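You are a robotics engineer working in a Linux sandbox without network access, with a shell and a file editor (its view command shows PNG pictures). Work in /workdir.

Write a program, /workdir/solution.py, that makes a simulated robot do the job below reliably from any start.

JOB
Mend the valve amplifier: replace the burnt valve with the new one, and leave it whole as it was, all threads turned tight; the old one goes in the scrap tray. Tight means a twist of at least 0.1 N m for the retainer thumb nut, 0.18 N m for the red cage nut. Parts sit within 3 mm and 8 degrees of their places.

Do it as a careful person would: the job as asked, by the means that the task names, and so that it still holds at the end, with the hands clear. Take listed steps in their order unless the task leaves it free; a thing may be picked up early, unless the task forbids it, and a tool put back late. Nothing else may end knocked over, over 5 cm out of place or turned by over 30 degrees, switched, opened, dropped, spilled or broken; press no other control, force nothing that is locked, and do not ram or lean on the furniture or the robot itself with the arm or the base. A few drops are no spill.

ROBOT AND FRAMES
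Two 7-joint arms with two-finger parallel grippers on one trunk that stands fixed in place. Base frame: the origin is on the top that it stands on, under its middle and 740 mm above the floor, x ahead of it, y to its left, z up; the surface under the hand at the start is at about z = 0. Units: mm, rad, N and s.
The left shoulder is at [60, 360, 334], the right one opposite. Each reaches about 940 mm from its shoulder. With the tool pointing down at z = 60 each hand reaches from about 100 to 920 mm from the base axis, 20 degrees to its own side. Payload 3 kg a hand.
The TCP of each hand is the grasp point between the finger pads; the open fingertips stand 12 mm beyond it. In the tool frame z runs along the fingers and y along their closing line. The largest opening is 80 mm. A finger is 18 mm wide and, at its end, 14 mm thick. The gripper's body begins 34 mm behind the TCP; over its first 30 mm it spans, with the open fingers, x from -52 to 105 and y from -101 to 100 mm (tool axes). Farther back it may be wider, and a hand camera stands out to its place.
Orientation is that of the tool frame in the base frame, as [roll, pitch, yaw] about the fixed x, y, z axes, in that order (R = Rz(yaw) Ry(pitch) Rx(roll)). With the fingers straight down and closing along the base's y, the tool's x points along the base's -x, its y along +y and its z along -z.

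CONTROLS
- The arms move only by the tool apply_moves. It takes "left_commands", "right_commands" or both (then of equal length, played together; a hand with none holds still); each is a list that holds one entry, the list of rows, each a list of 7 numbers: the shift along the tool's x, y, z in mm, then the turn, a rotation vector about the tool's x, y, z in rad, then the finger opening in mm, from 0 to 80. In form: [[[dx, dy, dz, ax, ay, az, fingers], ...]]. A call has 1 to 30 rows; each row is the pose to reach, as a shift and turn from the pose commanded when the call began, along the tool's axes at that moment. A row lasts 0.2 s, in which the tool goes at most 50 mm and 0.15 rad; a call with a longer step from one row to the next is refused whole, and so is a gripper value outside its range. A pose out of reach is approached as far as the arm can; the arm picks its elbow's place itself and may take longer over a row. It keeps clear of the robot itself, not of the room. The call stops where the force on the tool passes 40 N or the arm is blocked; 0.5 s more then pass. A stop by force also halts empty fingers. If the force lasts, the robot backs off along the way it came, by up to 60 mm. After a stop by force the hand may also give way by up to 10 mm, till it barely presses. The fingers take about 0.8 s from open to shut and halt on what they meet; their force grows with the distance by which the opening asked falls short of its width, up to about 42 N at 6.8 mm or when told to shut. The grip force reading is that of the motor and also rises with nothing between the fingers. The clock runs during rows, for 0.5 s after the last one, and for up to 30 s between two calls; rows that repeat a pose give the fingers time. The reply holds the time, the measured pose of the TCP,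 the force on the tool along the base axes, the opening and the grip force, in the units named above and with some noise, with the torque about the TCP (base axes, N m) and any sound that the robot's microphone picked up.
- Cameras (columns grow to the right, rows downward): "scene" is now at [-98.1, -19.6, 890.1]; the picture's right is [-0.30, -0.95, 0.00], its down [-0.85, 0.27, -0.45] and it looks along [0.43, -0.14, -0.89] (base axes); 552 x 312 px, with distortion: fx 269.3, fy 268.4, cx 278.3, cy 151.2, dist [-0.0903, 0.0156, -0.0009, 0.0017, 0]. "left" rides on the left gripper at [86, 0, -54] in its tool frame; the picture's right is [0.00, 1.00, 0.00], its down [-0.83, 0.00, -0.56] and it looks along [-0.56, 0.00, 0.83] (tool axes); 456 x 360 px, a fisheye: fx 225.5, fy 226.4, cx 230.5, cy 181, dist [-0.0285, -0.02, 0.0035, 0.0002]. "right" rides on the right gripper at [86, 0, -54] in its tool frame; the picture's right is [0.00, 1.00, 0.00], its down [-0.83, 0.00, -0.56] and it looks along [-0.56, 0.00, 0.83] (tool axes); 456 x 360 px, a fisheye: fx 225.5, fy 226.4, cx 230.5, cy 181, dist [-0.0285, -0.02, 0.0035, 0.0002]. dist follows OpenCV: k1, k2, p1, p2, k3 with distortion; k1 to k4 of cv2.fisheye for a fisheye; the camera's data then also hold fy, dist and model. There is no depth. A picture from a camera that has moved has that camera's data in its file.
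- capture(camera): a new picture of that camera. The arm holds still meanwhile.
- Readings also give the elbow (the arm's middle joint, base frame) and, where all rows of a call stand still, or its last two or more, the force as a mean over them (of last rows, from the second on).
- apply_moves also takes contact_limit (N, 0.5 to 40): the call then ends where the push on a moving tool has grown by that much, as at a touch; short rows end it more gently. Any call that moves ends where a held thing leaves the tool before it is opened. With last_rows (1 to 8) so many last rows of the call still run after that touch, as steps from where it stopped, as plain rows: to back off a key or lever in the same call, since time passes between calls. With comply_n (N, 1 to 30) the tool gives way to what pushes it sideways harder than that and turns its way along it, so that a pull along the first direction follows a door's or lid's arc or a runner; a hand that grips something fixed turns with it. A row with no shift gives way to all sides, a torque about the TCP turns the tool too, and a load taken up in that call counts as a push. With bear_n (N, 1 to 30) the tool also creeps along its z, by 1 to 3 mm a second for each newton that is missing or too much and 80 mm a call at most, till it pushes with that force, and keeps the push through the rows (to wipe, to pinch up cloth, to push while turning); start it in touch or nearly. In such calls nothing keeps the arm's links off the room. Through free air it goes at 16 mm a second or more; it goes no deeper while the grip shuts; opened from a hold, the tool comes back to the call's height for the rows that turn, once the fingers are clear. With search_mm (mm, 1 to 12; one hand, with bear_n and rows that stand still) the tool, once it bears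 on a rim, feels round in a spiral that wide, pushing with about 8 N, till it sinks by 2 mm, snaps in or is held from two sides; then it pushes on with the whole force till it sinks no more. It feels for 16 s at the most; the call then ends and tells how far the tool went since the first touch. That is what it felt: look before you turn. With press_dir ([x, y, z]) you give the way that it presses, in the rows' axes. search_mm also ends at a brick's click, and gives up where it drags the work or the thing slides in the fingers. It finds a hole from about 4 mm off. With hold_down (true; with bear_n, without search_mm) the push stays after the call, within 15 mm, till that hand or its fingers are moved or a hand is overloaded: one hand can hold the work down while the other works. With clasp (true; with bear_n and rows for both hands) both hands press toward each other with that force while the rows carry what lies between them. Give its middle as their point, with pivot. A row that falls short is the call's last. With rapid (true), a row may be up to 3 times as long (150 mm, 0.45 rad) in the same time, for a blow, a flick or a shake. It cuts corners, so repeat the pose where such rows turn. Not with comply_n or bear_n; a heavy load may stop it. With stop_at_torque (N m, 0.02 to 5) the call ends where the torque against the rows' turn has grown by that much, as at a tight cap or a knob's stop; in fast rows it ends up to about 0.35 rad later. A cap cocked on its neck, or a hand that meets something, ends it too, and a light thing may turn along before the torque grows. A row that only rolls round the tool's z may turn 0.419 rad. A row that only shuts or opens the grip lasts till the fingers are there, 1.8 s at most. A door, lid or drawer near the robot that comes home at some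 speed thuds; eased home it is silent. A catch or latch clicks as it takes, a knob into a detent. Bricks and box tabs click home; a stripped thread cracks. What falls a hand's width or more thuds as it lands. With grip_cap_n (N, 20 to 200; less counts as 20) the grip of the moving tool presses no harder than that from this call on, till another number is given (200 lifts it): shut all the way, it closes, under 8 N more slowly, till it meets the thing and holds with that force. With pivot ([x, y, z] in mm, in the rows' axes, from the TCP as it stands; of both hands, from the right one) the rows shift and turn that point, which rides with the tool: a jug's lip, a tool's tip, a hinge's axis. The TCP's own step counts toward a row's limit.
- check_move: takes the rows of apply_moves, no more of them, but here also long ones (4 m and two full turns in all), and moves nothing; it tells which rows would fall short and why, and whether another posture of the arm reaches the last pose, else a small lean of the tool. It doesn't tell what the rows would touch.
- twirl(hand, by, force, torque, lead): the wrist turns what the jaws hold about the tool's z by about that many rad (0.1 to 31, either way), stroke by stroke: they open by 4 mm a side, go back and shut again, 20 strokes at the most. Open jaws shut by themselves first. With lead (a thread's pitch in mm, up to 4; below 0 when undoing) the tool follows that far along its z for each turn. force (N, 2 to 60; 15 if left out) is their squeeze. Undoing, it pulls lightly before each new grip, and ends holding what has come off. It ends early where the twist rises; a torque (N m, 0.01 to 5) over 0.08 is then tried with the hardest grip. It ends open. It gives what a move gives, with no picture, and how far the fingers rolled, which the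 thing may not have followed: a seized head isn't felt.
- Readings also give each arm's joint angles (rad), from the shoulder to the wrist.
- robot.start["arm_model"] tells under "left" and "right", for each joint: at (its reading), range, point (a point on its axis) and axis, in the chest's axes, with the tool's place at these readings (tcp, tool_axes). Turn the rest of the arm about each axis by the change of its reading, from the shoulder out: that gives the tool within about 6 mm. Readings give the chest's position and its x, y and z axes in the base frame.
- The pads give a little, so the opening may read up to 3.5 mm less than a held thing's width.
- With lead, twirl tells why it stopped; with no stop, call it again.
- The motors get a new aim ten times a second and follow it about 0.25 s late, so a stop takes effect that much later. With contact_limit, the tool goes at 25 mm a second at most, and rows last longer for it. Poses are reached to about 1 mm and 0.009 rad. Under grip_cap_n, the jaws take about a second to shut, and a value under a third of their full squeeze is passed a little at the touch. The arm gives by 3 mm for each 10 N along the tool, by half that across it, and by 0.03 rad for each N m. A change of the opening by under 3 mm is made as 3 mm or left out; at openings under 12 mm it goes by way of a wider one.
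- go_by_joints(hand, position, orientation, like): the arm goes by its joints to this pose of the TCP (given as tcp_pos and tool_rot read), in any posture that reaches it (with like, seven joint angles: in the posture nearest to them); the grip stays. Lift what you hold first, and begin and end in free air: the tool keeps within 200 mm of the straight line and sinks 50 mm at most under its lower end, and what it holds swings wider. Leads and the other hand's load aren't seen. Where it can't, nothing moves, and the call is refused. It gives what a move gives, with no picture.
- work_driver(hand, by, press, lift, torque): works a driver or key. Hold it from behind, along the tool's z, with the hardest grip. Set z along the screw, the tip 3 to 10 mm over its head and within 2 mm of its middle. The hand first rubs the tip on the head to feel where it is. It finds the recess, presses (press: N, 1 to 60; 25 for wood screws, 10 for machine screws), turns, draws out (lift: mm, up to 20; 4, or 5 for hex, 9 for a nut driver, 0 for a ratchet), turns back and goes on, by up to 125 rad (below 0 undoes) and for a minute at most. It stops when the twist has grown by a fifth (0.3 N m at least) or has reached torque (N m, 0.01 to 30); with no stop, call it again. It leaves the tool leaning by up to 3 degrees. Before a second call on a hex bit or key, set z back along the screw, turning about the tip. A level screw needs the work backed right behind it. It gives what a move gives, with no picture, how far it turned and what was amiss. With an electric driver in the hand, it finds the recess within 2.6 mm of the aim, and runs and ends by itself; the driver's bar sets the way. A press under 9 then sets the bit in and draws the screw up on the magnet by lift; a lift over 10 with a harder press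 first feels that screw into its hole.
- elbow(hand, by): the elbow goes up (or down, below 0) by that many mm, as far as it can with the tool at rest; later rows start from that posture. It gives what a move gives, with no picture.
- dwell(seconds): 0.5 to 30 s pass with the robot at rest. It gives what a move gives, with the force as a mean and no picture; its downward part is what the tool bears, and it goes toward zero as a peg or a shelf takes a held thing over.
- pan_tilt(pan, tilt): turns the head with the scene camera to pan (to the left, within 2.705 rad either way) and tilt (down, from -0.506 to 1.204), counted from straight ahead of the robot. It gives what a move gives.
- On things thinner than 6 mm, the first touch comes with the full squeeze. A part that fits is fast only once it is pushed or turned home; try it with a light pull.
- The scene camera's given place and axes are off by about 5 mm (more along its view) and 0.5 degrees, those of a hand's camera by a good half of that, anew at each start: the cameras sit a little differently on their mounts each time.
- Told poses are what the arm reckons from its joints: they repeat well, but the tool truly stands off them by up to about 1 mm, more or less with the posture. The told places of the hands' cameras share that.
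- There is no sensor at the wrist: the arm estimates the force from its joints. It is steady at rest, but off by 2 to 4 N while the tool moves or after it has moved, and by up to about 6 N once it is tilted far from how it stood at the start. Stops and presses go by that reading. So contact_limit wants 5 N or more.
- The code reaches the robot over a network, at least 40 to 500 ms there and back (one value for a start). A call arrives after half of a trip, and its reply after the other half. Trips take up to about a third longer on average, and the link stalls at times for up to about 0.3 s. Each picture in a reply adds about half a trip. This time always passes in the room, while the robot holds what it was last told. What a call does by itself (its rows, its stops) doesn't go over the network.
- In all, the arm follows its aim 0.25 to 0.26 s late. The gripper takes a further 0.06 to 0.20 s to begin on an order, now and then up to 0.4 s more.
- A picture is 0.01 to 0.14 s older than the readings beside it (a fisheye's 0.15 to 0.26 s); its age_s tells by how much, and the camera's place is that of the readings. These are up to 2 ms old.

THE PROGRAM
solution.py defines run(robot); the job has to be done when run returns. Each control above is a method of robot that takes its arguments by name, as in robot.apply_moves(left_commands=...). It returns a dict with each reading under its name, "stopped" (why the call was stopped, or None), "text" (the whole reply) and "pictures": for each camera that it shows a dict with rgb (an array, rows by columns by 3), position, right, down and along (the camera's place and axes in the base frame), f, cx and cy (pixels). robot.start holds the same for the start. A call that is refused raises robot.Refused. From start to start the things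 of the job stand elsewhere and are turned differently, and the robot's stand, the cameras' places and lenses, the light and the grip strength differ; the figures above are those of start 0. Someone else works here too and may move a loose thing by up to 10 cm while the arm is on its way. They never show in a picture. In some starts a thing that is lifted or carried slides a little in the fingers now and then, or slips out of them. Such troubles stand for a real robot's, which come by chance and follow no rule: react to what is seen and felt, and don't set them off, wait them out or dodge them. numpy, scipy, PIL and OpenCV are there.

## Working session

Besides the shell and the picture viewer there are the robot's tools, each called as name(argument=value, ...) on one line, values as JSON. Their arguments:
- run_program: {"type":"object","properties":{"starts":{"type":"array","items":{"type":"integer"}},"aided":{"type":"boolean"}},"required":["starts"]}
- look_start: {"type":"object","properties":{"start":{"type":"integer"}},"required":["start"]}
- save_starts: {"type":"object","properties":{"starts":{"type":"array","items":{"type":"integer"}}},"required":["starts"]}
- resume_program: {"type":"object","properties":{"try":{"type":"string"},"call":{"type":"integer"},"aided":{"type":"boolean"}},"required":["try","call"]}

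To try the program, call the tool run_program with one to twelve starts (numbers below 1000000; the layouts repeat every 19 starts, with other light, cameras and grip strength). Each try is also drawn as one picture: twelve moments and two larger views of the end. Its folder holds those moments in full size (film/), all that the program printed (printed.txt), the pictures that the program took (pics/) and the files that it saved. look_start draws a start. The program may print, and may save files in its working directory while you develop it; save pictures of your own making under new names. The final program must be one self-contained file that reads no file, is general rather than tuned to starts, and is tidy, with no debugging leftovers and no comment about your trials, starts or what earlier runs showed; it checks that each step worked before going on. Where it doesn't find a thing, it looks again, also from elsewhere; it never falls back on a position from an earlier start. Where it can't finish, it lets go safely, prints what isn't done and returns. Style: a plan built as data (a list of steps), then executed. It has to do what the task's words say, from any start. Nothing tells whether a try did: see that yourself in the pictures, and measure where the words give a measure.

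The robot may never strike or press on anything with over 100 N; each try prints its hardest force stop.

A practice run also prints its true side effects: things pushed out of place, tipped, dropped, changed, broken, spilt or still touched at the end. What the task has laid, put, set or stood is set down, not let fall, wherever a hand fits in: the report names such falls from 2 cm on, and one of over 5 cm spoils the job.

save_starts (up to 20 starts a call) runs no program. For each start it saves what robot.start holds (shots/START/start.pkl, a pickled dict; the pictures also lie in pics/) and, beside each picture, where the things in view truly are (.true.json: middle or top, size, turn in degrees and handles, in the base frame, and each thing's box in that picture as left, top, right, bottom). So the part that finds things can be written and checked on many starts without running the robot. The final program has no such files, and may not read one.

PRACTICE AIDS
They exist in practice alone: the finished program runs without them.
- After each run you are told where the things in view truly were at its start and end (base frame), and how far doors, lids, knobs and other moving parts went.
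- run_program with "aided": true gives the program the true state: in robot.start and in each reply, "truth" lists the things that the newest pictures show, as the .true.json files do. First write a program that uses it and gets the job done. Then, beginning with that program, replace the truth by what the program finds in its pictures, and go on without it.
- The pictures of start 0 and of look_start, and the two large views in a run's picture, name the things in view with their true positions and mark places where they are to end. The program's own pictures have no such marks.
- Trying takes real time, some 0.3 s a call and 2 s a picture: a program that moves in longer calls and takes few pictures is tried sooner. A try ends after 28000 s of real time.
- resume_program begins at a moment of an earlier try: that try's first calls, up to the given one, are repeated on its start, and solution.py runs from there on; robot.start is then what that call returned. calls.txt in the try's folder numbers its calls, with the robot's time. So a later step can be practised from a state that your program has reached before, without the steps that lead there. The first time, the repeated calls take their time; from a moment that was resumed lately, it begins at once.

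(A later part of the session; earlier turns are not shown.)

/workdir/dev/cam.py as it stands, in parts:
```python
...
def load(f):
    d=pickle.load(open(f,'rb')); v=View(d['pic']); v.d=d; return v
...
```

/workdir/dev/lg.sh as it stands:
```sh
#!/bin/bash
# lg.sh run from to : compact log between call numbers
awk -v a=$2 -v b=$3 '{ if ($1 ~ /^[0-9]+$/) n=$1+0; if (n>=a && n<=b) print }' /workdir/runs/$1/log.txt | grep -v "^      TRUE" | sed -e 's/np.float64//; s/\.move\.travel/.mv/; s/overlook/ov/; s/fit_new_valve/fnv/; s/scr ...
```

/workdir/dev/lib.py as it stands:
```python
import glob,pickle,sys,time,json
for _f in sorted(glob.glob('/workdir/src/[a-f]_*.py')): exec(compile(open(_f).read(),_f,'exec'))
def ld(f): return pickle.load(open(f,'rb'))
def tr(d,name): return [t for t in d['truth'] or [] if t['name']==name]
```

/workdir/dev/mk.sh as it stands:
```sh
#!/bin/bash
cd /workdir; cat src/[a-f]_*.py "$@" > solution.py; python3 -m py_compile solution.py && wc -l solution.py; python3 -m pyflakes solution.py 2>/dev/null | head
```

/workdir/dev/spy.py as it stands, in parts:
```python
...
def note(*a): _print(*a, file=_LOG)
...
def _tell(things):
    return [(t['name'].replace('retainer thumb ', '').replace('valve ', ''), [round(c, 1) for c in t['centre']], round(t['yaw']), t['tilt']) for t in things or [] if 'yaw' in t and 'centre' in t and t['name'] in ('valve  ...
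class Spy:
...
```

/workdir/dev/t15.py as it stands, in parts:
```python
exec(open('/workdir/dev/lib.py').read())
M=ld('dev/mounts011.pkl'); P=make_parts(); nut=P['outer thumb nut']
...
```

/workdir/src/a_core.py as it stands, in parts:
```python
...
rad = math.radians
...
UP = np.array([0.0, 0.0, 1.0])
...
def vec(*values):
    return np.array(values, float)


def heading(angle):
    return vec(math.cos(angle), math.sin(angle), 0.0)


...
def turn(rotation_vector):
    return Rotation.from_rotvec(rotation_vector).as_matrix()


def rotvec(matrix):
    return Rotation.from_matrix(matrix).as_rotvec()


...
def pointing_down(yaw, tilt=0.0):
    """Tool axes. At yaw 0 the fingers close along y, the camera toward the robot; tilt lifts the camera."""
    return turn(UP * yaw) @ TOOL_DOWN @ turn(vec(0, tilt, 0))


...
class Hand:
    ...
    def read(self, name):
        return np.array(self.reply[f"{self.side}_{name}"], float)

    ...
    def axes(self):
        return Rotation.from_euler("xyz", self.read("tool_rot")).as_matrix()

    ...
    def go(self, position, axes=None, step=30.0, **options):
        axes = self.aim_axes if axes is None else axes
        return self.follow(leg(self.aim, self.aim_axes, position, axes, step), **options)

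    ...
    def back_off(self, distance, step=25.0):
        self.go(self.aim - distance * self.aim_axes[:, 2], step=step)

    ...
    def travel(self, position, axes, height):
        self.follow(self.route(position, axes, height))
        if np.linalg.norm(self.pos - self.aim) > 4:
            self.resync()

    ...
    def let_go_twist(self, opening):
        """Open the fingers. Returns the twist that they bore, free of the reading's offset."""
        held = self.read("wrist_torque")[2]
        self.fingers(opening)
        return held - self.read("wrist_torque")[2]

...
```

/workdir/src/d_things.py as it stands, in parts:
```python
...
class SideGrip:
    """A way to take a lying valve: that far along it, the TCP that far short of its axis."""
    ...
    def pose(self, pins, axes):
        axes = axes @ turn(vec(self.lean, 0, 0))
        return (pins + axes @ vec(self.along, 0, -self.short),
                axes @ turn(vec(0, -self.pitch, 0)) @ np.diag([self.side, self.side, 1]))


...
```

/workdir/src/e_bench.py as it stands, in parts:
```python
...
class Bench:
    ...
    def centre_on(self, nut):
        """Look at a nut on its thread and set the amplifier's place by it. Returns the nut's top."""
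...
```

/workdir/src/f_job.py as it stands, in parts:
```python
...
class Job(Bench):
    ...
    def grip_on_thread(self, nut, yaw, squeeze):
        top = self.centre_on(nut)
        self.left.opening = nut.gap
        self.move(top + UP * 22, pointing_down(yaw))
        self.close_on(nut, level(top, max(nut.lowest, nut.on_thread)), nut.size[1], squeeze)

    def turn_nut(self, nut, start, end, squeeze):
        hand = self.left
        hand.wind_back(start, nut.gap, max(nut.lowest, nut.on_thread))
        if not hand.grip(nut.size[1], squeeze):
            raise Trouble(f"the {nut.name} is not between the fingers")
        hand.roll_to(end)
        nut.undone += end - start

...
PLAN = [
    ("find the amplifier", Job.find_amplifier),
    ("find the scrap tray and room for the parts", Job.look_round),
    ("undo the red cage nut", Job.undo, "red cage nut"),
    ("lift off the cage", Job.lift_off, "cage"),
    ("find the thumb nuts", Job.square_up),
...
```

View /workdir/dev/o.png

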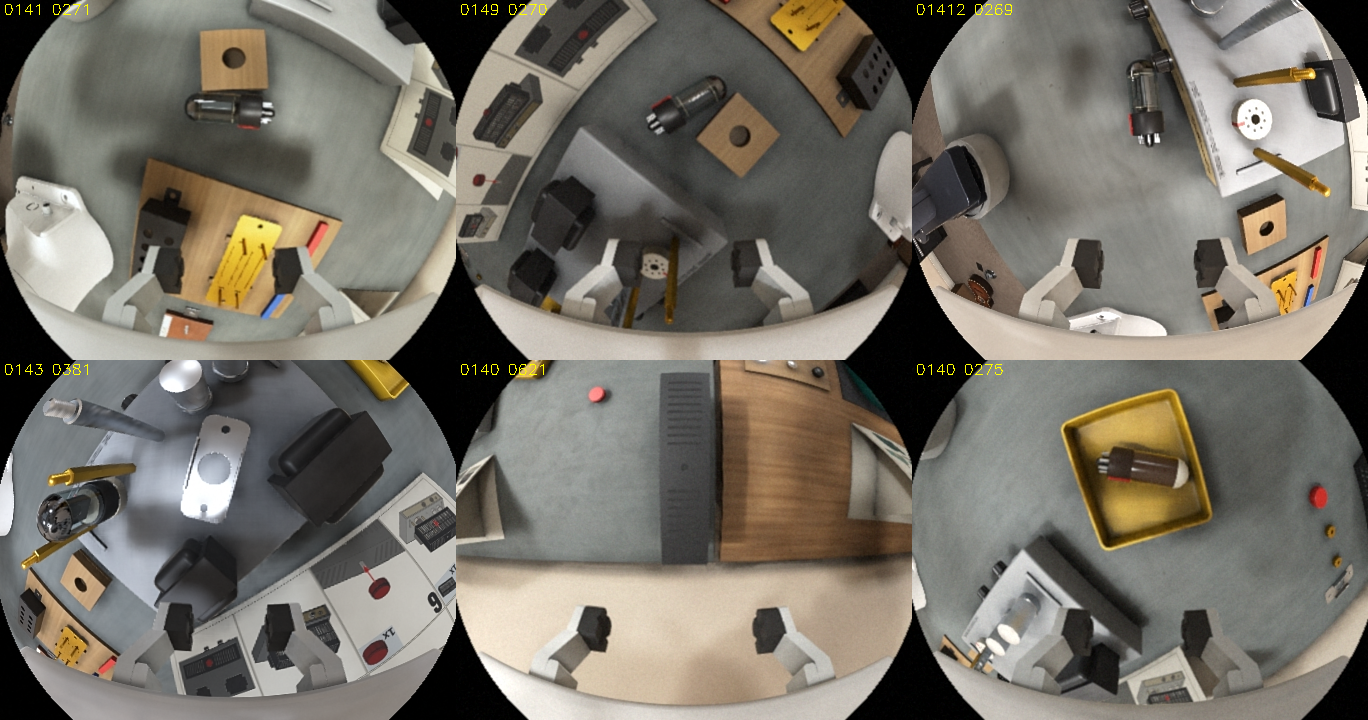

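```bash
cd /workdir && grep -l "held thing" runs/011_start*/printed.txt; grep -h -B2 "held thing" runs/011_start*/printed.txt | cut -c1-200 | head -20; for s in 0 12; do echo "== $s"; grep "let_go_twist" runs/014_start$s/log.txt | awk '{printf "%s ",$3}'; echo; grep "bear_n" runs/014_start$s/log.txt | cut -c1-130; done; grep -c settle runs/014_start12/log.txt; grep -h "^real" runs/014_start*/log.txt; grep -h "OVERRIDE" runs/014_start*/log.txt
```

```text
== 0
do_up.outer.let_go_twist.fingers 0.01 do_up.outer.let_go_twist.fingers 0.03 do_up.outer.let_go_twist.fingers 0.01 do_up.outer.let_go_twist.fingers -0.02 do_up.outer.let_go_twist.fingers 0.07 do_up.outer.let_go_twist.fingers 0.08 do_up.outer.let_go_twist.fingers 0.1 do_up.outer.let_go_twist.fingers 0.06 do_up.outer.let_go_twist.fingers 0.19 do_up.outer.let_go_twist.fingers 0.0 do_up.outer.let_go_twist.fingers 0.0 do_up.outer.let_go_twist.fingers -0.05 do_up.outer.let_go_twist.fingers 0.09 do_up.outer.let_go_twist.fingers 0.16 do_up.outer.let_go_twist.fingers -0.01 do_up.outer.let_go_twist.fingers -0.01 do_up.outer.let_go_twist.fingers -0.02 do_up.outer.let_go_twist.fingers 0.14 do_up.outer.let_go_twist.fingers 0.11 do_up.outer.let_go_twist.fingers 0.33 
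343 t742 fit_new_valve.lower_onto L [303.7, -152.9, 122.9] yaw -44 tilt 0 F [1.1, 2.0, 3.3] Tz 0.16 w 28.0 41.6 {'bear_n': 10, 'se
344 t745 fit_new_valve L [303.5, -153.0, 121.6] yaw -44 tilt 0 F [-4.3, 12.2, 26.4] Tz 0.06 w 28.0 42.3 {'bear_n': 30}  HEARD snap
392 t835 put_back.lower_onto L [302.9, -152.5, 147.0] yaw -91 tilt 0 F [-1.1, 0.4, 1.2] Tz 0.22 w 35.3 28.2 {'bear_n': 7, 'search_
411 t889 do_up.start_thread.lower_onto L [302.1, -182.6, 159.1] yaw 29 tilt 0 F [1.7, 1.6, -0.3] Tz 0.12 w 16.8 42.1 {'bear_n': 6,
== 12
do_up.outer.let_go_twist.fingers 0.02 do_up.outer.let_go_twist.fingers 0.15 do_up.outer.let_go_twist.fingers -0.02 do_up.outer.let_go_twist.fingers 0.01 do_up.outer.let_go_twist.fingers 0.0 do_up.outer.let_go_twist.fingers -0.01 do_up.outer.let_go_twist.fingers -0.02 do_up.outer.let_go_twist.fingers -0.02 do_up.outer.let_go_twist.fingers 0.02 do_up.outer.let_go_twist.fingers -0.02 do_up.outer.let_go_twist.fingers 0.01 do_up.outer.let_go_twist.fingers -0.03 do_up.outer.let_go_twist.fingers 0.11 do_up.outer.let_go_twist.fingers 0.17 do_up.outer.let_go_twist.fingers 0.0 do_up.outer.let_go_twist.fingers 0.0 do_up.outer.let_go_twist.fingers 0.11 do_up.outer.let_go_twist.fingers -0.03 do_up.outer.let_go_twist.fingers 0.1 do_up.outer.let_go_twist.fingers 0.0 do_up.outer.let_go_twist.fingers 0.27 do_up.outer.let_go_twist.fingers 0.0 do_up.outer.let_go_twist.fingers -0.22 do_up.outer.let_go_twist.fingers -0.04 do_up.outer.let_go_twist.fingers 0.12 do_up.outer.let_go_twist.fingers 0.02 do_up.outer.let_go_twist.fingers 0.09 do_up.outer.let_go_twist.fingers 0.02 do_up.outer.let_go_twist.fingers 0.58 
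342 t650 fit_new_valve L [304.1, -53.4, 122.8] yaw -51 tilt 0 F [-4.6, 6.0, 30.2] Tz -0.01 w 27.9 45.8 {'bear_n': 30}  HEARD snap
653 t1178 do_up.start_thread.lower_onto L [302.7, 11.2, 182.4] yaw 39 tilt 0 F [-0.1, 0.2, 1.9] Tz 0.11 w 25.6 25.5 {'bear_n': 6, 
78
real 2089
real 897
real 1768
real 1225
real 922
   > OVERRIDE [289.2, 167.5, 15.0] [285.0, 165.0, 15.0] 0.37
   > OVERRIDE [240.4, 385.9, 15.0] [255.0, 388.0, 15.0] 0.31
   > OVERRIDE [227.8, -115.2, 15.0] [226.0, -117.0, 15.0] 0.37
   > OVERRIDE [251.8, -368.7, 15.0] [226.0, -14.0, 15.0] 0.37
   > OVERRIDE [187.3, 13.2, 15.0] [189.0, 13.0, 15.0] 0.39
   > OVERRIDE [347.9, 175.5, 15.0] [345.0, 176.0, 15.0] 0.39
   > OVERRIDE [199.9, -136.8, 15.0] [205.0, -142.0, 15.0] 0.35
   > OVERRIDE [374.9, -180.6, 15.0] [374.0, -184.0, 15.0] 0.32
```

```bash
cd /workdir && a=$(grep "do_up.start_thread.release" runs/014_start12/log.txt | tail -1 | cut -d' ' -f1); dev/lg.sh 014_start12 $((a-12)) 720 150 | grep -v "settle\|wind_back\|turn_nut.grip" | sed 's/do_up\.//' | tail -48
```

```text
646 t1167 start_thread.lower_onto.mv L [303.0 13.1 205.0] yaw 39 F [-1.6 -3.0 0.6] Tz 0.07 w 25.7 25.6   
650 t1172 start_thread.lower_onto.feel L [303.3 12.4 202.1] yaw 39 F [-1.8 -2.4 1.5] Tz 0.18 w 25.6 25.5 CL8  
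652 t1175 start_thread.lower_onto.feel L [303.4 13.0 188.6] yaw 39 F [-2.0 -2.2 0.7] Tz 0.25 w 25.6 25.2 CL8 STOP row 9 touch
653 t1178 start_thread.lower_onto L [302.7 11.2 182.4] yaw 39 F [-0.1 0.2 1.9] Tz 0.11 w 25.6 25.5 {'bear_n': 6 'search_mm': 4} STOP row 3 it sa
      TEXT left joints allow a turn about the tool's z of: [4.887 0.0] | the left tool went since the first touch: [-0.8 -1.5 -6.1] | stopped in row 3
654 t1180 start_thread.release.fingers L [302.7 11.3 182.4] yaw 39 F [-0.7 0.7 1.6] Tz 0.1 w 37.6 0.0   
655 t1181 start_thread.release.back_off L [302.4 11.4 207.8] yaw 39 F [-2.2 0.4 1.0] Tz -0.18 w 37.6 0.1   
657 t1185 grip_on_thread.centre_on.ov.mv L [351.8 -35.9 250.7] yaw -45 tilt 15 F [-1.1 -1.6 1.3] Tz -0.08 w 37.6 0.0   
658 grip_on_thread.centre_on.ov PIC left [302.0 14.0 326.0]
   > sightings ('red cage nut' [[303.0 12.5 184.2]])
659 t1190 grip_on_thread.mv L [303.1 12.8 206.9] yaw 39 F [-0.4 -2.8 2.9] Tz 0.14 w 37.6 0.0   
661 t1193 grip_on_thread.close_on.feel L [302.8 12.8 181.7] yaw 39 F [-1.2 -1.2 4.1] Tz 0.05 w 37.6 0.0 CL8  
662 t1195 grip_on_thread.close_on.grip.fingers L [303.5 12.0 181.9] yaw 39 F [0.9 -6.4 0.9] Tz 0.21 w 25.7 16.6 cap20  
665 t1201 turn_nut.roll_to L [303.9 11.8 181.3] yaw 119 F [1.6 -6.6 2.7] Tz 0.08 w 25.7 16.6   
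668 t1209 turn_nut.roll_to L [303.6 11.9 180.4] yaw 119 F [3.3 -6.3 0.1] Tz 0.1 w 25.6 17.9   
671 t1219 turn_nut.roll_to L [303.3 12.6 179.7] yaw 119 F [1.7 -3.5 1.0] Tz 0.0 w 25.6 18.2   
674 t1228 turn_nut.roll_to L [303.6 11.8 178.3] yaw 119 F [1.3 -4.2 1.4] Tz 0.02 w 25.6 16.3   
677 t1236 turn_nut.roll_to L [303.7 11.9 178.4] yaw 119 F [2.1 -4.6 1.5] Tz -0.01 w 25.7 18.0   
680 t1245 turn_nut.roll_to L [303.3 12.5 177.1] yaw 119 F [3.5 -6.3 1.3] Tz 0.08 w 25.7 18.2   
683 t1253 turn_nut.roll_to L [303.8 11.8 176.9] yaw 126 F [3.3 -5.0 1.9] Tz 0.17 w 25.7 17.0   
686 t1258 turn_nut.roll_to L [304.1 13.4 175.9] yaw -112 F [3.6 -0.7 3.0] Tz -0.09 w 25.7 16.5   
687 t1260 outer.let_go_twist.fingers L [304.1 13.4 175.9] yaw -112 F [-0.9 -1.1 0.0] Tz -0.09 w 37.7 0.0   
   > let_go_twist 0.0
690 t1264 turn_nut.roll_to L [304.0 12.8 176.4] yaw -113 F [0.6 -0.8 0.7] Tz -0.01 w 26.7 16.2   
691 t1265 outer.let_go_twist.fingers L [303.0 12.5 176.2] yaw -113 F [-1.7 -1.1 1.2] Tz 0.21 w 37.6 0.0   
   > let_go_twist -0.22
694 t1270 turn_nut.roll_to L [303.7 12.6 175.7] yaw -113 F [3.5 0.0 0.4] Tz 0.03 w 27.4 16.6   
695 t1271 outer.let_go_twist.fingers L [303.7 12.6 175.6] yaw -113 F [0.2 -0.2 1.5] Tz 0.07 w 38.4 0.0   
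   > let_go_twist -0.04
698 t1275 turn_nut.roll_to L [303.8 12.6 175.1] yaw -113 F [4.0 -4.9 2.4] Tz 0.2 w 26.9 17.3   
699 t1277 outer.let_go_twist.fingers L [303.8 12.6 175.0] yaw -113 F [-1.3 -1.6 2.6] Tz 0.08 w 38.0 0.1   
   > let_go_twist 0.12
702 t1280 turn_nut.roll_to L [303.3 13.0 175.3] yaw -66 F [-0.7 1.0 2.2] Tz 0.01 w 25.4 46.1   
703 t1281 outer.let_go_twist.fingers L [303.2 12.9 175.2] yaw -66 F [-1.8 -0.1 1.6] Tz -0.01 w 38.4 0.1   
   > let_go_twist 0.02
706 t1284 turn_nut.roll_to L [303.3 13.1 175.0] yaw -72 F [-1.5 -1.3 1.0] Tz 0.1 w 26.6 45.9   
707 t1285 outer.let_go_twist.fingers L [302.4 12.4 175.9] yaw -72 F [-2.5 -0.1 0.3] Tz 0.01 w 37.6 0.1   
   > let_go_twist 0.09
710 t1288 turn_nut.roll_to L [303.2 13.1 175.6] yaw -78 F [1.8 -0.3 0.9] Tz 0.04 w 26.9 46.6   
711 t1289 outer.let_go_twist.fingers L [302.7 12.8 175.5] yaw -78 F [-2.2 -2.4 1.0] Tz 0.02 w 38.0 0.1   
   > let_go_twist 0.02
714 t1292 turn_nut.roll_to L [303.3 13.1 175.4] yaw -83 F [4.1 -2.3 1.2] Tz 0.57 w 25.3 45.9   
715 t1294 outer.let_go_twist.fingers L [302.5 12.5 175.3] yaw -84 F [1.3 -1.9 3.7] Tz -0.01 w 38.3 0.2   
   > let_go_twist 0.58
716 t1294 back_off L [302.6 13.0 205.5] yaw -84 F [-2.6 -2.6 1.3] Tz -0.1 w 38.3 0.1   
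717 t1296 draw_back L [302.8 13.3 330.4] yaw -84 F [-1.3 -2.6 1.6] Tz -0.06 w 38.3 0.0   
## The amplifier is mended.
real 1768
```

```bash
cd /workdir && grep -h -A3 "^cage got" runs/011_start*/printed.txt | cut -c1-170; ls runs/011_start0/*.txt; grep -n -i "left the\|STOP" runs/011_start*/printed.txt | grep -v -i "torque\|sank\|twist" | cut -c1-220 | head
```

```text
cage got t 841.1 l [574.0, 474.1, 94.4] d [0.0, 0.1, -1.1] yaw -0.0 F [2.1, 2.7, 2.1] Tz 0.21 w 53.9 42.2  
   TRUE [('valve cage', [574, 548, 27], 0, 90)]
   TRUE [('valve cage', [574, 548, 27], 0, 90)]
cage on t 863.5 l [303.8, -88.2, 185.1] d [0.0, 0.0, 0.0] yaw -90.0 F [0.1, 3.1, 3.7] Tz 0.16 w 0.0 30.8 stopped in row 7 (left hand): the force on the tool passed its li
--
cage got t 736.4 l [524.9, 674.0, 95.7] d [0.0, -0.1, -0.1] yaw -0.0 F [-0.2, -0.2, 0.1] Tz 0.1 w 54.0 44.0  
   TRUE [('valve cage', [251, 112, 243], -90, 0)]
   TRUE [('valve cage', [254, 112, 127], -90, 0)]
cage on t 757.3 l [254.0, 112.7, 147.3] d [-0.2, 0.3, 2.3] yaw -90.0 F [-2.8, 1.4, 7.7] Tz 0.08 w 54.0 43.2  
--
cage got t 782.7 l [575.4, 574.2, 95.3] d [0.2, -0.1, -0.1] yaw -0.0 F [0.1, 1.9, 0.5] Tz -0.04 w 54.0 39.5  
   TRUE [('valve cage', [303, 11, 245], -90, 0)]
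   TRUE [('valve cage', [303, 12, 128], -90, 0)]
cage on t 802.7 l [303.6, 12.2, 147.3] d [0.2, -0.6, 2.3] yaw -90.0 F [-2.3, 0.8, 1.9] Tz 0.01 w 54.0 39.7  
--
cage got t 775.4 l [574.2, 474.5, 94.7] d [0.1, -0.1, 0.0] yaw 0.0 F [0.3, -0.4, -1.0] Tz 0.02 w 54.1 41.3  
   TRUE [('valve cage', [572, 474, 55], 0, 0)]
   TRUE [('valve cage', [572, 474, 55], 0, 0)]
cage on t 797.8 l [303.4, -89.8, 186.0] d [0.0, 0.0, 0.0] yaw -90.0 F [-2.2, 2.4, 2.2] Tz -0.26 w 0.0 31.7 stopped in row 7 (left hand): the force on the tool passed its 
--
cage got t 688.8 l [574.0, 524.5, 94.4] d [0.1, -0.1, -0.1] yaw -0.0 F [0.2, 1.2, 2.1] Tz 0.06 w 53.9 47.1  
   TRUE [('valve cage', [304, -38, 246], -90, 0)]
   TRUE [('valve cage', [304, -39, 128], -90, 0)]
cage on t 708.3 l [303.7, -39.2, 146.7] d [0.3, 0.7, 1.7] yaw -90.0 F [0.6, 6.9, 5.2] Tz -0.1 w 53.9 46.8  
--
cage got t 888.5 l [524.4, 574.0, 95.3] d [0.1, -0.1, 0.0] yaw 0.0 F [-1.5, 0.1, 0.6] Tz -0.01 w 53.9 36.0  
   TRUE [('valve cage', [250, 12, 242], -90, 0)]
   TRUE [('valve cage', [255, 10, 127], -90, 0)]
cage on t 913.0 l [256.2, 9.0, 159.9] d [0.0, 0.0, 0.0] yaw -90.1 F [-0.4, -1.9, -0.1] Tz -0.01 w 53.9 36.0 stopped in row 8 (left hand): the force on the tool passed its
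runs/011_start0/calls.txt
runs/011_start0/printed.txt
runs/011_start0/printed.txt:143:cage on t 863.5 l [303.8, -88.2, 185.1] d [0.0, 0.0, 0.0] yaw -90.0 F [0.1, 3.1, 3.7] Tz 0.16 w 0.0 30.8 stopped in row 7 (left hand): the force on the tool passed its limit at 48 N (the r
runs/011_start0/printed.txt:144:search t 880.6 l [302.9, -83.5, 185.0] d [0.0, 0.0, 0.0] yaw -92.1 F [0.5, 1.9, 3.0] Tz 0.01 w 0.0 31.4 stopped in row 3 (left hand): the force on the tool passed its limit at 40 N (the re
runs/011_start2/printed.txt:102:search t 510.7 l [304.4, -83.1, 159.7] d [0.0, 0.0, 0.0] yaw 32.7 F [-9.6, 18.2, 14.3] Tz 0.1 w 4.5 8.8 stopped in row 3 (left hand): the force on the tool passed its limit at 40 N (the re
runs/011_start2/printed.txt:104:first t 513.3 l [304.5, -85.8, 159.9] d [0.0, 0.0, 0.0] yaw -14.9 F [0.6, 1.5, 2.4] Tz 0.11 w 0.0 0.6 stopped in row 4 (left hand): the force on the tool passed its limit at 40 N (the read
runs/011_start3/printed.txt:136:cage on t 797.8 l [303.4, -89.8, 186.0] d [0.0, 0.0, 0.0] yaw -90.0 F [-2.2, 2.4, 2.2] Tz -0.26 w 0.0 31.7 stopped in row 7 (left hand): the force on the tool passed its limit at 44 N (the
runs/011_start3/printed.txt:137:search t 803.0 l [306.1, -87.6, 186.0] d [0.0, 0.0, 0.0] yaw -90.0 F [0.7, 1.5, 1.2] Tz -0.17 w 0.0 31.6 stopped in row 3 (left hand): the force on the tool passed its limit at 40 N (the r
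runs/011_start5/printed.txt:93:ret on t 520.3 l [256.7, -55.8, 158.5] d [0.0, 0.0, 0.0] yaw -90.2 F [-0.5, -0.1, 1.6] Tz 0.01 w 35.4 27.7 stopped in row 8 (left hand): the force on the tool passed its limit at 40 N (the 
runs/011_start5/printed.txt:149:cage on t 913.0 l [256.2, 9.0, 159.9] d [0.0, 0.0, 0.0] yaw -90.1 F [-0.4, -1.9, -0.1] Tz -0.01 w 53.9 36.0 stopped in row 8 (left hand): the force on the tool passed its limit at 42 N (th
```

```bash
cd /workdir && cat > dev/t16.py <<'EOF'
exec(open('/workdir/dev/lib.py').read())
V={0:(79,-232,-68),1:(-28,-229,200),2:(41,-263,7),3:(-99,-54,-39),4:(-92,-75,10),5:(-24,-261,180),6:(10,-176,260),7:(160,-196,97),8:(-91,-180,192),9:(70,-196,258),10:(25,-179,3),11:(85,-238,102),12:(-78,-26,82),13:(-111,-54,6),14:(-102,-20,-68),15:(41,-266,13),16:(-83,-173,-72),17:(-101,-169,249),18:(-67,-210,79)}
ims=[];L={}
for s in range(19):
    T={}
    for f in glob.glob(f'shots/{s}/pics/*.true.json'):
        for t in json.load(open(f))['things']:
            if 'centre' in t and not (t['name']=='leaflet' and abs(t['centre'][1])>380): T[t['name']]=t
    N=np.array(T['red cage nut']['centre'][:2],float); L[s]=(N,V[s],T)
    im=np.full((270,270,3),255,np.uint8)
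    px=lambda p:(int(135-(p[1]+170)*0.7),int(150-(p[0]-20)*0.7))
    def rect(c,sz,yaw,col):
        R=turn(UP*rad(yaw))[:2,:2]; P=[px(np.array(c)+R@(np.array(k)*sz/2)) for k in ((1,1),(1,-1),(-1,-1),(-1,1))]
        cv2.fillPoly(im,[np.array(P)],col)
    rect((43.5,-2.5),np.array([173,247]),0,(150,150,150)); rect((-50,5),np.array([14,22]),0,(0,0,0)); rect((-50,60),np.array([14,22]),0,(0,0,0))
    for n,col in (('leaflet',(220,220,160)),('cover board',(200,150,90)),('valve holding block',(230,160,60))):
        if n in T: rect(np.array(T[n]['centre'][:2])-N,np.array(T[n]['size'][:2]),T[n]['yaw'],col)
    x,y,a=V[s]; u=heading(rad(a))[:2]
    rect((x,y),np.array([85,29]),a,(60,60,200)); rect(np.array((x,y))-18*u,np.array([26,32]),a,(0,0,0))
    cv2.putText(im,f'{s} N{N.astype(int).tolist()}',(3,14),0,0.5,(200,0,0),1); cv2.rectangle(im,(0,0),(269,269),(0,0,0)); ims.append(im)
ims.append(ims[0]*0); pickle.dump(L,open('dev/layouts.pkl','wb'))
from PIL import Image
Image.fromarray(np.vstack([np.hstack(ims[i:i+5]) for i in range(0,20,5)])).save('dev/o.png')
EOF
python3 dev/t16.py
cat > dev/x2.py <<'EOF'
def _swings(job):
    L=job.left
    for side in (1,-1):
        for y0 in ((0,-90) if side==1 else (-90,-150)):
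            L.travel(job.MEETING+vec(0,150,60),pointing_down(rad(y0)),0)
            sq=SideGrip(55,side,0,0,0).pose(job.MEETING+vec(0,90,0),job.UPRIGHT)
            try:
                L.go(*sq); note('SW',side,y0,L.read('joint angles'),np.round(L.pos-sq[0]),np.round(rotvec(L.axes.T@sq[1]),2),L.read('elbow'),L.reply['text'][-150:].replace('\n','|'))
                for p in (30,-15):
                    g=SideGrip(55,side,rad(p),0,0).pose(job.MEETING,job.UPRIGHT); L.go(*g); note('  P',p,L.read('joint angles'),np.round(L.pos-g[0]),np.round(rotvec(L.axes.T@g[1]),2))
                L.go(*sq); L.go(job.MEETING+vec(0,120,130),pointing_down(rad(-135 if side==-1 else -20))); note('  UP',L.read('joint angles'),np.round(L.pos-L.aim),math.degrees(L.yaw))
            except Exception as e: note('EXC',e)
def _crack(job):
    nut=job.parts['red cage nut']; L=job.left
    s=job.yaw-rad(55)
    job.grip_on_thread(nut,s,20)
    for sq in (20,20,20,30,30,30,30,200,200,200,200,200,200):
        job.turn_nut(nut,s,s-0.8,sq); L.let_go_twist(nut.gap)
    L.back_off(30); job.centre_on(nut)
def _crack2(job):
    nut=job.parts['outer thumb nut']; L=job.left
    s=job.yaw-rad(55)
    job.grip_on_thread(nut,s,20)
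    for sq in (20,20,20,200,200,200,200,200,200):
        job.turn_nut(nut,s,s-0.8,sq); L.let_go_twist(nut.gap)
    L.back_off(30); job.centre_on(nut)
PLAN[:]=[PLAN[0],('sw',_swings),('cr',_crack),PLAN[1],PLAN[2],PLAN[3],PLAN[4],('cr2',_crack2),PLAN[-1]]
EOF
dev/mk.sh dev/spy.py dev/x2.py
```

```text
1526 solution.py
```

View /workdir/dev/o.png

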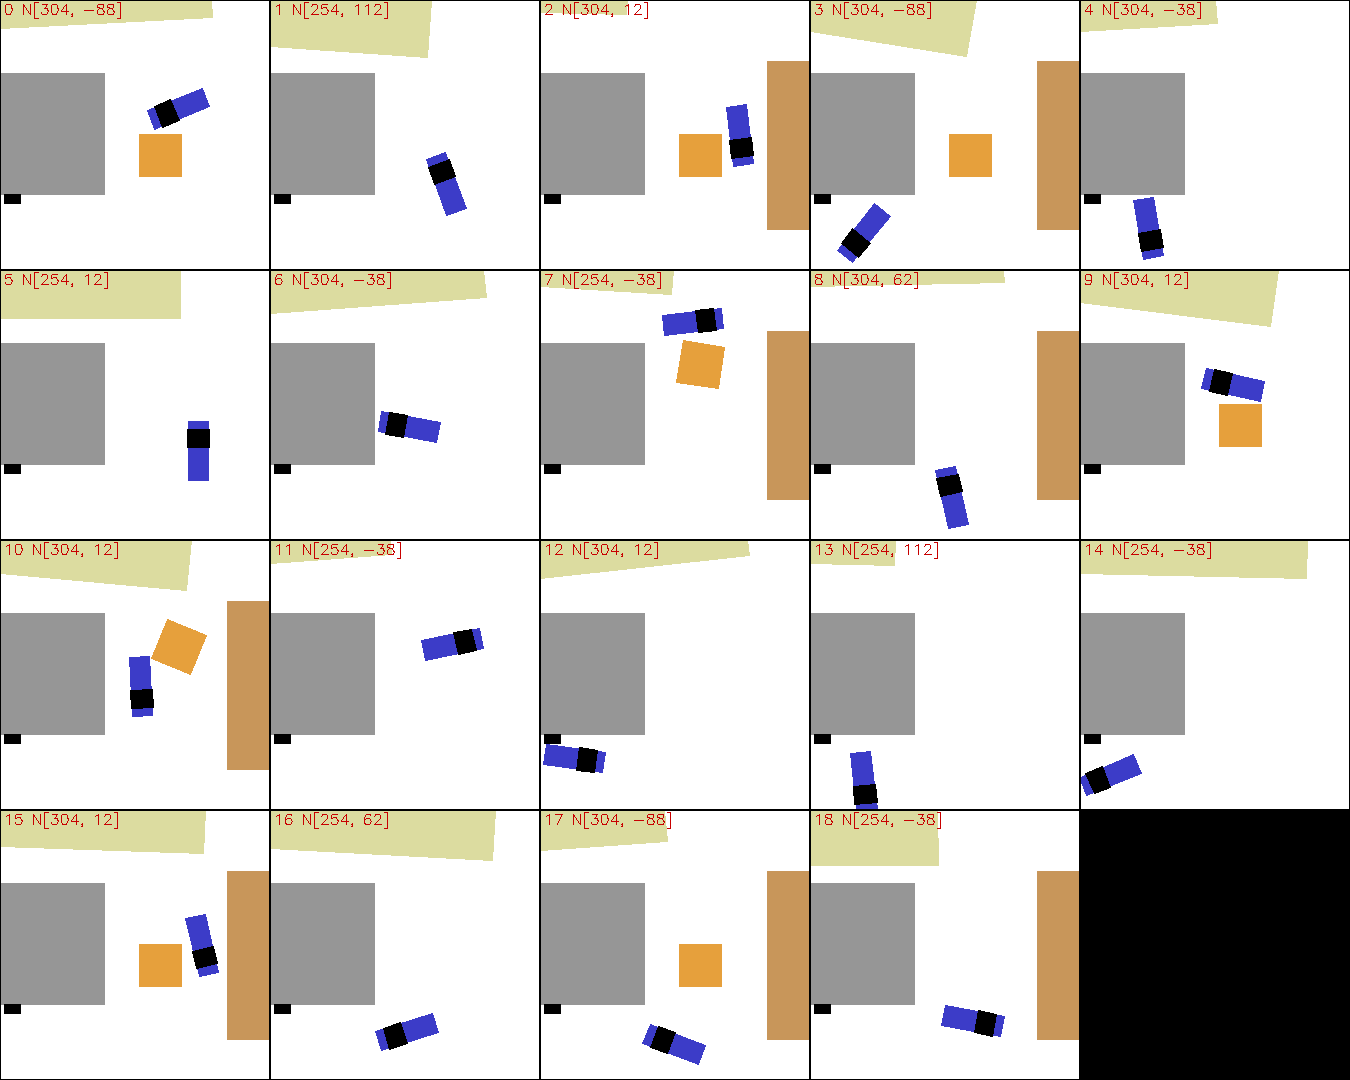

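run_program(starts=[2,12], aided=true)

```text
start 2: the program ran to its end; ended at 570 s after 312 calls; force stops 1, the hardest at 40 N; side effects: pressed on wally- with the arm or base; picture: runs/015_start2/film.png
truly, at the start (base frame, mm): valve cage middle [304.0, 12.0, 107.0], turned -90.0 degrees; new valve middle [345.0, -251.0, 15.0], turned -83.0 degrees; red cage nut middle [304.0, 12.0, 170.0], turned -90.0 degrees; burnt valve middle [304.0, -53.0, 96.0], turned -90.0 degrees; scrap top [317.0, 248.0, 4.0], turned -89.0 degrees; leaflet middle [618.0, 119.0, 133.0], turned -91.0 degrees; red bar magnet middle [421.0, -333.0, 13.0], turned -90.0 degrees; valve amplifier middle [349.0, 10.0, 87.0], turned -90.0 degrees; scrap tray middle [317.0, 248.0, 15.0], turned -89.0 degrees; valve holding block middle [316.0, -195.0, 11.0], turned -90.0 degrees; brass base plate middle [348.0, -385.0, 31.0], turned -90.0 degrees; blue bar magnet middle [421.0, -437.0, 13.0], turned -90.0 degrees; cover board middle [331.0, -385.0, 8.0], turned -90.0 degrees
truly, at the end (base frame, mm): valve retainer middle [298.0, -51.0, 139.0], turned -91.0 degrees; valve cage middle [598.0, 555.0, 55.0], turned 0.0 degrees; new valve middle [345.0, -251.0, 15.0], turned -83.0 degrees; retainer thumb nut middle [298.0, -20.0, 142.0], turned -91.0 degrees; retainer thumb nut middle [298.0, -82.0, 142.0], turned -91.0 degrees; red cage nut middle [440.0, 424.0, 9.0], turned 171.0 degrees; burnt valve middle [298.0, -51.0, 96.0], turned -91.0 degrees; scrap top [317.0, 248.0, 4.0], turned -89.0 degrees; pickup cover middle [248.0, -385.0, 25.0], turned -90.0 degrees; blue bar magnet middle [421.0, -437.0, 13.0], turned -90.0 degrees; brass base plate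 middle [348.0, -385.0, 31.0], turned -90.0 degrees; leaflet middle [620.0, -610.0, 133.0], turned -90.0 degrees; black coil middle [356.0, -825.0, 15.0], turned -90.0 degrees; cover board middle [331.0, -385.0, 8.0], turned -90.0 degrees
truly, parts that move: valve amplifier tone knob turns from 0 (shut) to 300 (open) degrees: 0 at the start, 0 to 0 on the way, 0 at the end; valve amplifier volume knob turns from 0 (shut) to 300 (open) degrees: 0 at the start, 0 to 0 on the way, 0 at the end
Mishap: stopped in row 2 (left hand): the torque grew by the amount asked; the commanded pose is now the measured one.
Mishap: stopped in row 2 (left hand): the torque grew by the amount asked; the commanded pose is now the measured one.
Mishap: stopped in row 6 (left hand): the force on the tool passed its limit at 40 N (the readings are from after the stop); the commanded pose is now the measured one.
Mishap: stopped in row 7 (left hand): the torque grew by the amount asked; the commanded pose is now the measured one.
Mishap: stopped in row 10 (left hand): the arm was blocked (hand on something outside); the commanded pose is now the measured one.
Mishap: stopped in row 4 (left hand): the arm was blocked (hand on something outside); the commanded pose is now the measured one.
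Mishap: stopped in row 4 (left hand): the arm was blocked (hand on something outside); the commanded pose is now the measured one.
Mishap: stopped in row 4 (left hand): the arm was blocked (hand on something outside); the commanded pose is now the measured one.
Not done: lift off the cage; find the thumb nuts; cr2.

start 12: the program ran to its end; ended at 541 s after 310 calls; force stops 2, the hardest at 40 N; side effects: none; picture: runs/015_start12/film.png
truly, at the start (base frame, mm): valve cage middle [304.0, 12.0, 107.0], turned -90.0 degrees; new valve middle [226.0, -14.0, 15.0], turned -8.0 degrees; red cage nut middle [304.0, 12.0, 170.0], turned -90.0 degrees; burnt valve middle [304.0, -53.0, 96.0], turned -90.0 degrees; scrap top [318.0, 279.0, 4.0], turned -102.0 degrees; leaflet middle [590.0, -46.0, 133.0], turned -84.0 degrees
truly, at the end (base frame, mm): valve retainer middle [298.0, -53.0, 139.0], turned -89.0 degrees; valve cage middle [570.0, 552.0, 55.0], turned 0.0 degrees; new valve middle [222.0, -16.0, 15.0], turned -7.0 degrees; retainer thumb nut middle [297.0, -22.0, 142.0], turned -89.0 degrees; retainer thumb nut middle [298.0, -84.0, 142.0], turned -142.0 degrees; red cage nut middle [441.0, 423.0, 9.0], turned 24.0 degrees; burnt valve middle [298.0, -53.0, 96.0], turned -89.0 degrees; scrap top [318.0, 279.0, 4.0], turned -102.0 degrees; valve amplifier middle [341.0, 11.0, 87.0], turned -89.0 degrees; valve holding block middle [316.0, -195.0, 11.0], turned -90.0 degrees; valve amplifier tone knob middle [246.0, 15.0, 32.0], turned to 0.0 degrees (shut 0.0, open 300.0); leaflet middle [590.0, -46.0, 133.0], turned -84.0 degrees; valve amplifier volume knob middle [246.0, 72.0, 32.0], turned to 0.0 degrees (shut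 0.0, open 300.0); red bar magnet middle [421.0, -333.0, 13.0], turned -90.0 degrees; brass base plate middle [348.0, -385.0, 31.0], turned -90.0 degrees; pickup cover middle [248.0, -385.0, 25.0], turned -90.0 degrees
truly, parts that move: valve amplifier tone knob turns from 0 (shut) to 300 (open) degrees: 0 at the start, 0 to 0 on the way, 0 at the end; valve amplifier volume knob turns from 0 (shut) to 300 (open) degrees: 0 at the start, 0 to 0 on the way, 0 at the end
Mishap: stopped in row 2 (left hand): the torque grew by the amount asked; the commanded pose is now the measured one.
Mishap while freeing the hands: stopped in row 1 (left hand): the force on the tool passed its limit at 40 N (the readings are from after the stop); the commanded pose is now the measured one.
Mishap: stopped in row 8 (left hand): the force on the tool passed its limit at 40 N (the readings are from after the stop); the commanded pose is now the measured one.
The amplifier is mended.
```

```bash
cd /workdir && for s in 2 12; do echo == $s; grep -A0 "^SW\|^  P\|^  UP\|^EXC" runs/015_start$s/log.txt | cut -c1-200 | head -16; done | head -18; dev/lg.sh 015_start2 38 75 190 | grep -v "settle\|_swings\|TEXT\|^SW\|^  P\|^  UP" | sed 's/_crack.//' | head -50
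```

```text
== 2
SW 1 0 [-0.093 -0.387  0.257  2.552  1.728  1.506  0.967] [-0. -0.  1.] [0. 0. 0.] [ 16.9 334.9 657. ] of: [4.538, -1.047]|chest position: [-0.0, 0.1, 334.0]|chest axes: [[1.0, 0.0, 0.0], [0.0, 1.0, 0
--
  P 30 [-0.07  -0.394  0.529  2.332  1.384  1.089  1.358] [-0. -0.  0.] [0. 0. 0.]
--
  P -15 [ 0.035 -0.211  0.36   2.508  2.079  1.52   0.785] [-0. -0.  0.] [0. 0. 0.]
--
  UP [-0.023 -0.344  0.461  1.881  0.155  1.573  0.061] [ 0.  0. -0.] -20.00000000000003
--
SW 1 -90 [-0.012 -0.377  0.185  2.553  1.719  1.48   0.963] [-0.  0. -0.] [-0.   -0.    0.01] [ 19. 344. 658.] of: [4.538, -1.047]|chest position: [-0.0, 0.1, 334.0]|chest axes: [[1.0, 0.0, 0.0], [0.0
--
  P 30 [-0.026 -0.382  0.492  2.332  1.374  1.075  1.354] [ 0. -0. -0.] [ 0. -0. -0.]
--
  P -15 [ 0.073 -0.211  0.325  2.508  2.077  1.508  0.778] [-0. -0.  0.] [-0.  0. -0.]
--
  UP [-0.005 -0.344  0.45   1.887  0.145  1.566  0.07 ] [ 0.  0. -0.] -20.000000000000078
--
== 12
44 t107 grip_on_thread.centre_on.ov.mv L [354.1 -35.3 244.0] yaw -44 tilt 15 F [0.2 0.9 0.3] Tz 0.16 w 80.0 0.1   
45 grip_on_thread.centre_on.ov PIC left [306.0 13.0 319.0]
   > sightings ('red cage nut' [[305.1 12.3 178.0]])
46 t110 grip_on_thread.mv L [304.7 12.4 199.9] yaw -55 F [1.0 1.6 0.2] Tz 0.17 w 38.2 0.0   
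50 t117 grip_on_thread.close_on.feel L [304.8 12.3 175.5] yaw -55 F [2.1 0.9 1.0] Tz 0.08 w 38.2 0.1 CL8  
51 t118 grip_on_thread.close_on.grip.fingers L [304.4 12.1 175.6] yaw -55 F [-2.7 -0.3 0.1] Tz 0.1 w 27.0 19.5 cap20  
52 t120 turn_nut.wind_back L [304.4 12.1 175.5] yaw -55 F [0.9 2.5 0.1] Tz 0.05 w 38.0 0.1   
53 t121 turn_nut.grip.fingers L [304.4 12.1 175.5] yaw -55 F [1.0 2.4 0.4] Tz 0.06 w 27.0 19.9 cap20  
54 t123 turn_nut.roll_to L [303.8 11.1 175.4] yaw -100 F [-2.6 -1.5 1.0] Tz 0.39 w 25.5 17.6   
55 t124 outer.let_go_twist.fingers L [303.7 11.1 175.4] yaw -100 F [0.3 2.0 1.7] Tz 0.14 w 37.5 0.0   
   > let_go_twist 0.25
56 t126 turn_nut.wind_back L [305.4 12.5 175.4] yaw -54 F [-0.7 1.5 0.6] Tz -0.04 w 37.5 0.1   
57 t127 turn_nut.grip.fingers L [304.6 11.7 175.3] yaw -55 F [-3.6 -0.1 1.0] Tz -0.05 w 25.5 19.5 cap20  
58 t129 turn_nut.roll_to L [304.1 12.0 175.3] yaw -100 F [-3.5 0.8 -0.9] Tz 0.1 w 27.2 17.0   
59 t130 outer.let_go_twist.fingers L [304.1 12.0 175.2] yaw -100 F [-0.1 2.0 -1.1] Tz 0.06 w 38.2 0.0   
   > let_go_twist 0.04
60 t132 turn_nut.wind_back L [305.3 12.7 175.3] yaw -54 F [-0.2 3.1 -0.3] Tz -0.02 w 38.2 0.2   
61 t133 turn_nut.grip.fingers L [304.6 11.9 175.3] yaw -55 F [-3.4 0.2 -0.2] Tz -0.03 w 27.2 19.8 cap20  
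62 t134 turn_nut.roll_to L [303.8 11.9 175.4] yaw -100 F [-4.4 1.5 0.5] Tz 0.23 w 27.5 20.4   
63 t135 outer.let_go_twist.fingers L [304.8 12.8 175.0] yaw -100 F [0.2 3.3 -0.7] Tz 0.08 w 38.2 0.1   
   > let_go_twist 0.15
64 t137 turn_nut.wind_back L [305.3 12.8 175.1] yaw -54 F [1.0 1.9 -0.2] Tz -0.01 w 38.2 0.1   
65 t138 turn_nut.grip.fingers L [304.4 11.7 175.2] yaw -55 F [-2.4 0.4 1.7] Tz 0.09 w 27.0 26.9 cap30  
66 t139 turn_nut.roll_to L [303.4 12.5 175.2] yaw -100 F [-6.8 4.3 1.5] Tz 0.18 w 27.2 28.0   
67 t141 outer.let_go_twist.fingers L [303.4 12.5 175.2] yaw -100 F [-0.3 2.7 -0.4] Tz 0.06 w 38.0 0.0   
   > let_go_twist 0.12
68 t142 turn_nut.wind_back L [305.5 12.3 175.2] yaw -54 F [0.1 1.9 -1.4] Tz -0.04 w 38.0 0.1   
69 t144 turn_nut.grip.fingers L [304.3 11.8 175.2] yaw -55 F [-3.7 0.6 -0.9] Tz 0.07 w 27.0 26.6 cap30  
70 t145 turn_nut.roll_to L [303.3 12.2 175.3] yaw -100 F [-5.4 -0.6 0.5] Tz 0.33 w 27.2 28.0   
71 t146 outer.let_go_twist.fingers L [303.2 12.2 175.2] yaw -100 F [0.9 0.8 0.0] Tz 0.14 w 38.2 0.0   
   > let_go_twist 0.19
72 t148 turn_nut.wind_back L [304.9 12.6 175.2] yaw -54 F [2.2 1.7 -0.8] Tz 0.06 w 38.2 0.1   
73 t149 turn_nut.grip.fingers L [304.3 12.1 175.3] yaw -55 F [-2.9 -0.6 -1.2] Tz 0.15 w 27.0 27.0 cap30  
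74 t150 turn_nut.roll_to L [302.9 11.8 175.2] yaw -100 F [-4.7 0.8 0.3] Tz 0.32 w 27.5 27.9   
75 t152 outer.let_go_twist.fingers L [302.9 11.8 175.1] yaw -100 F [1.3 3.0 -0.5] Tz 0.09 w 38.2 0.0   
   > let_go_twist 0.23
```

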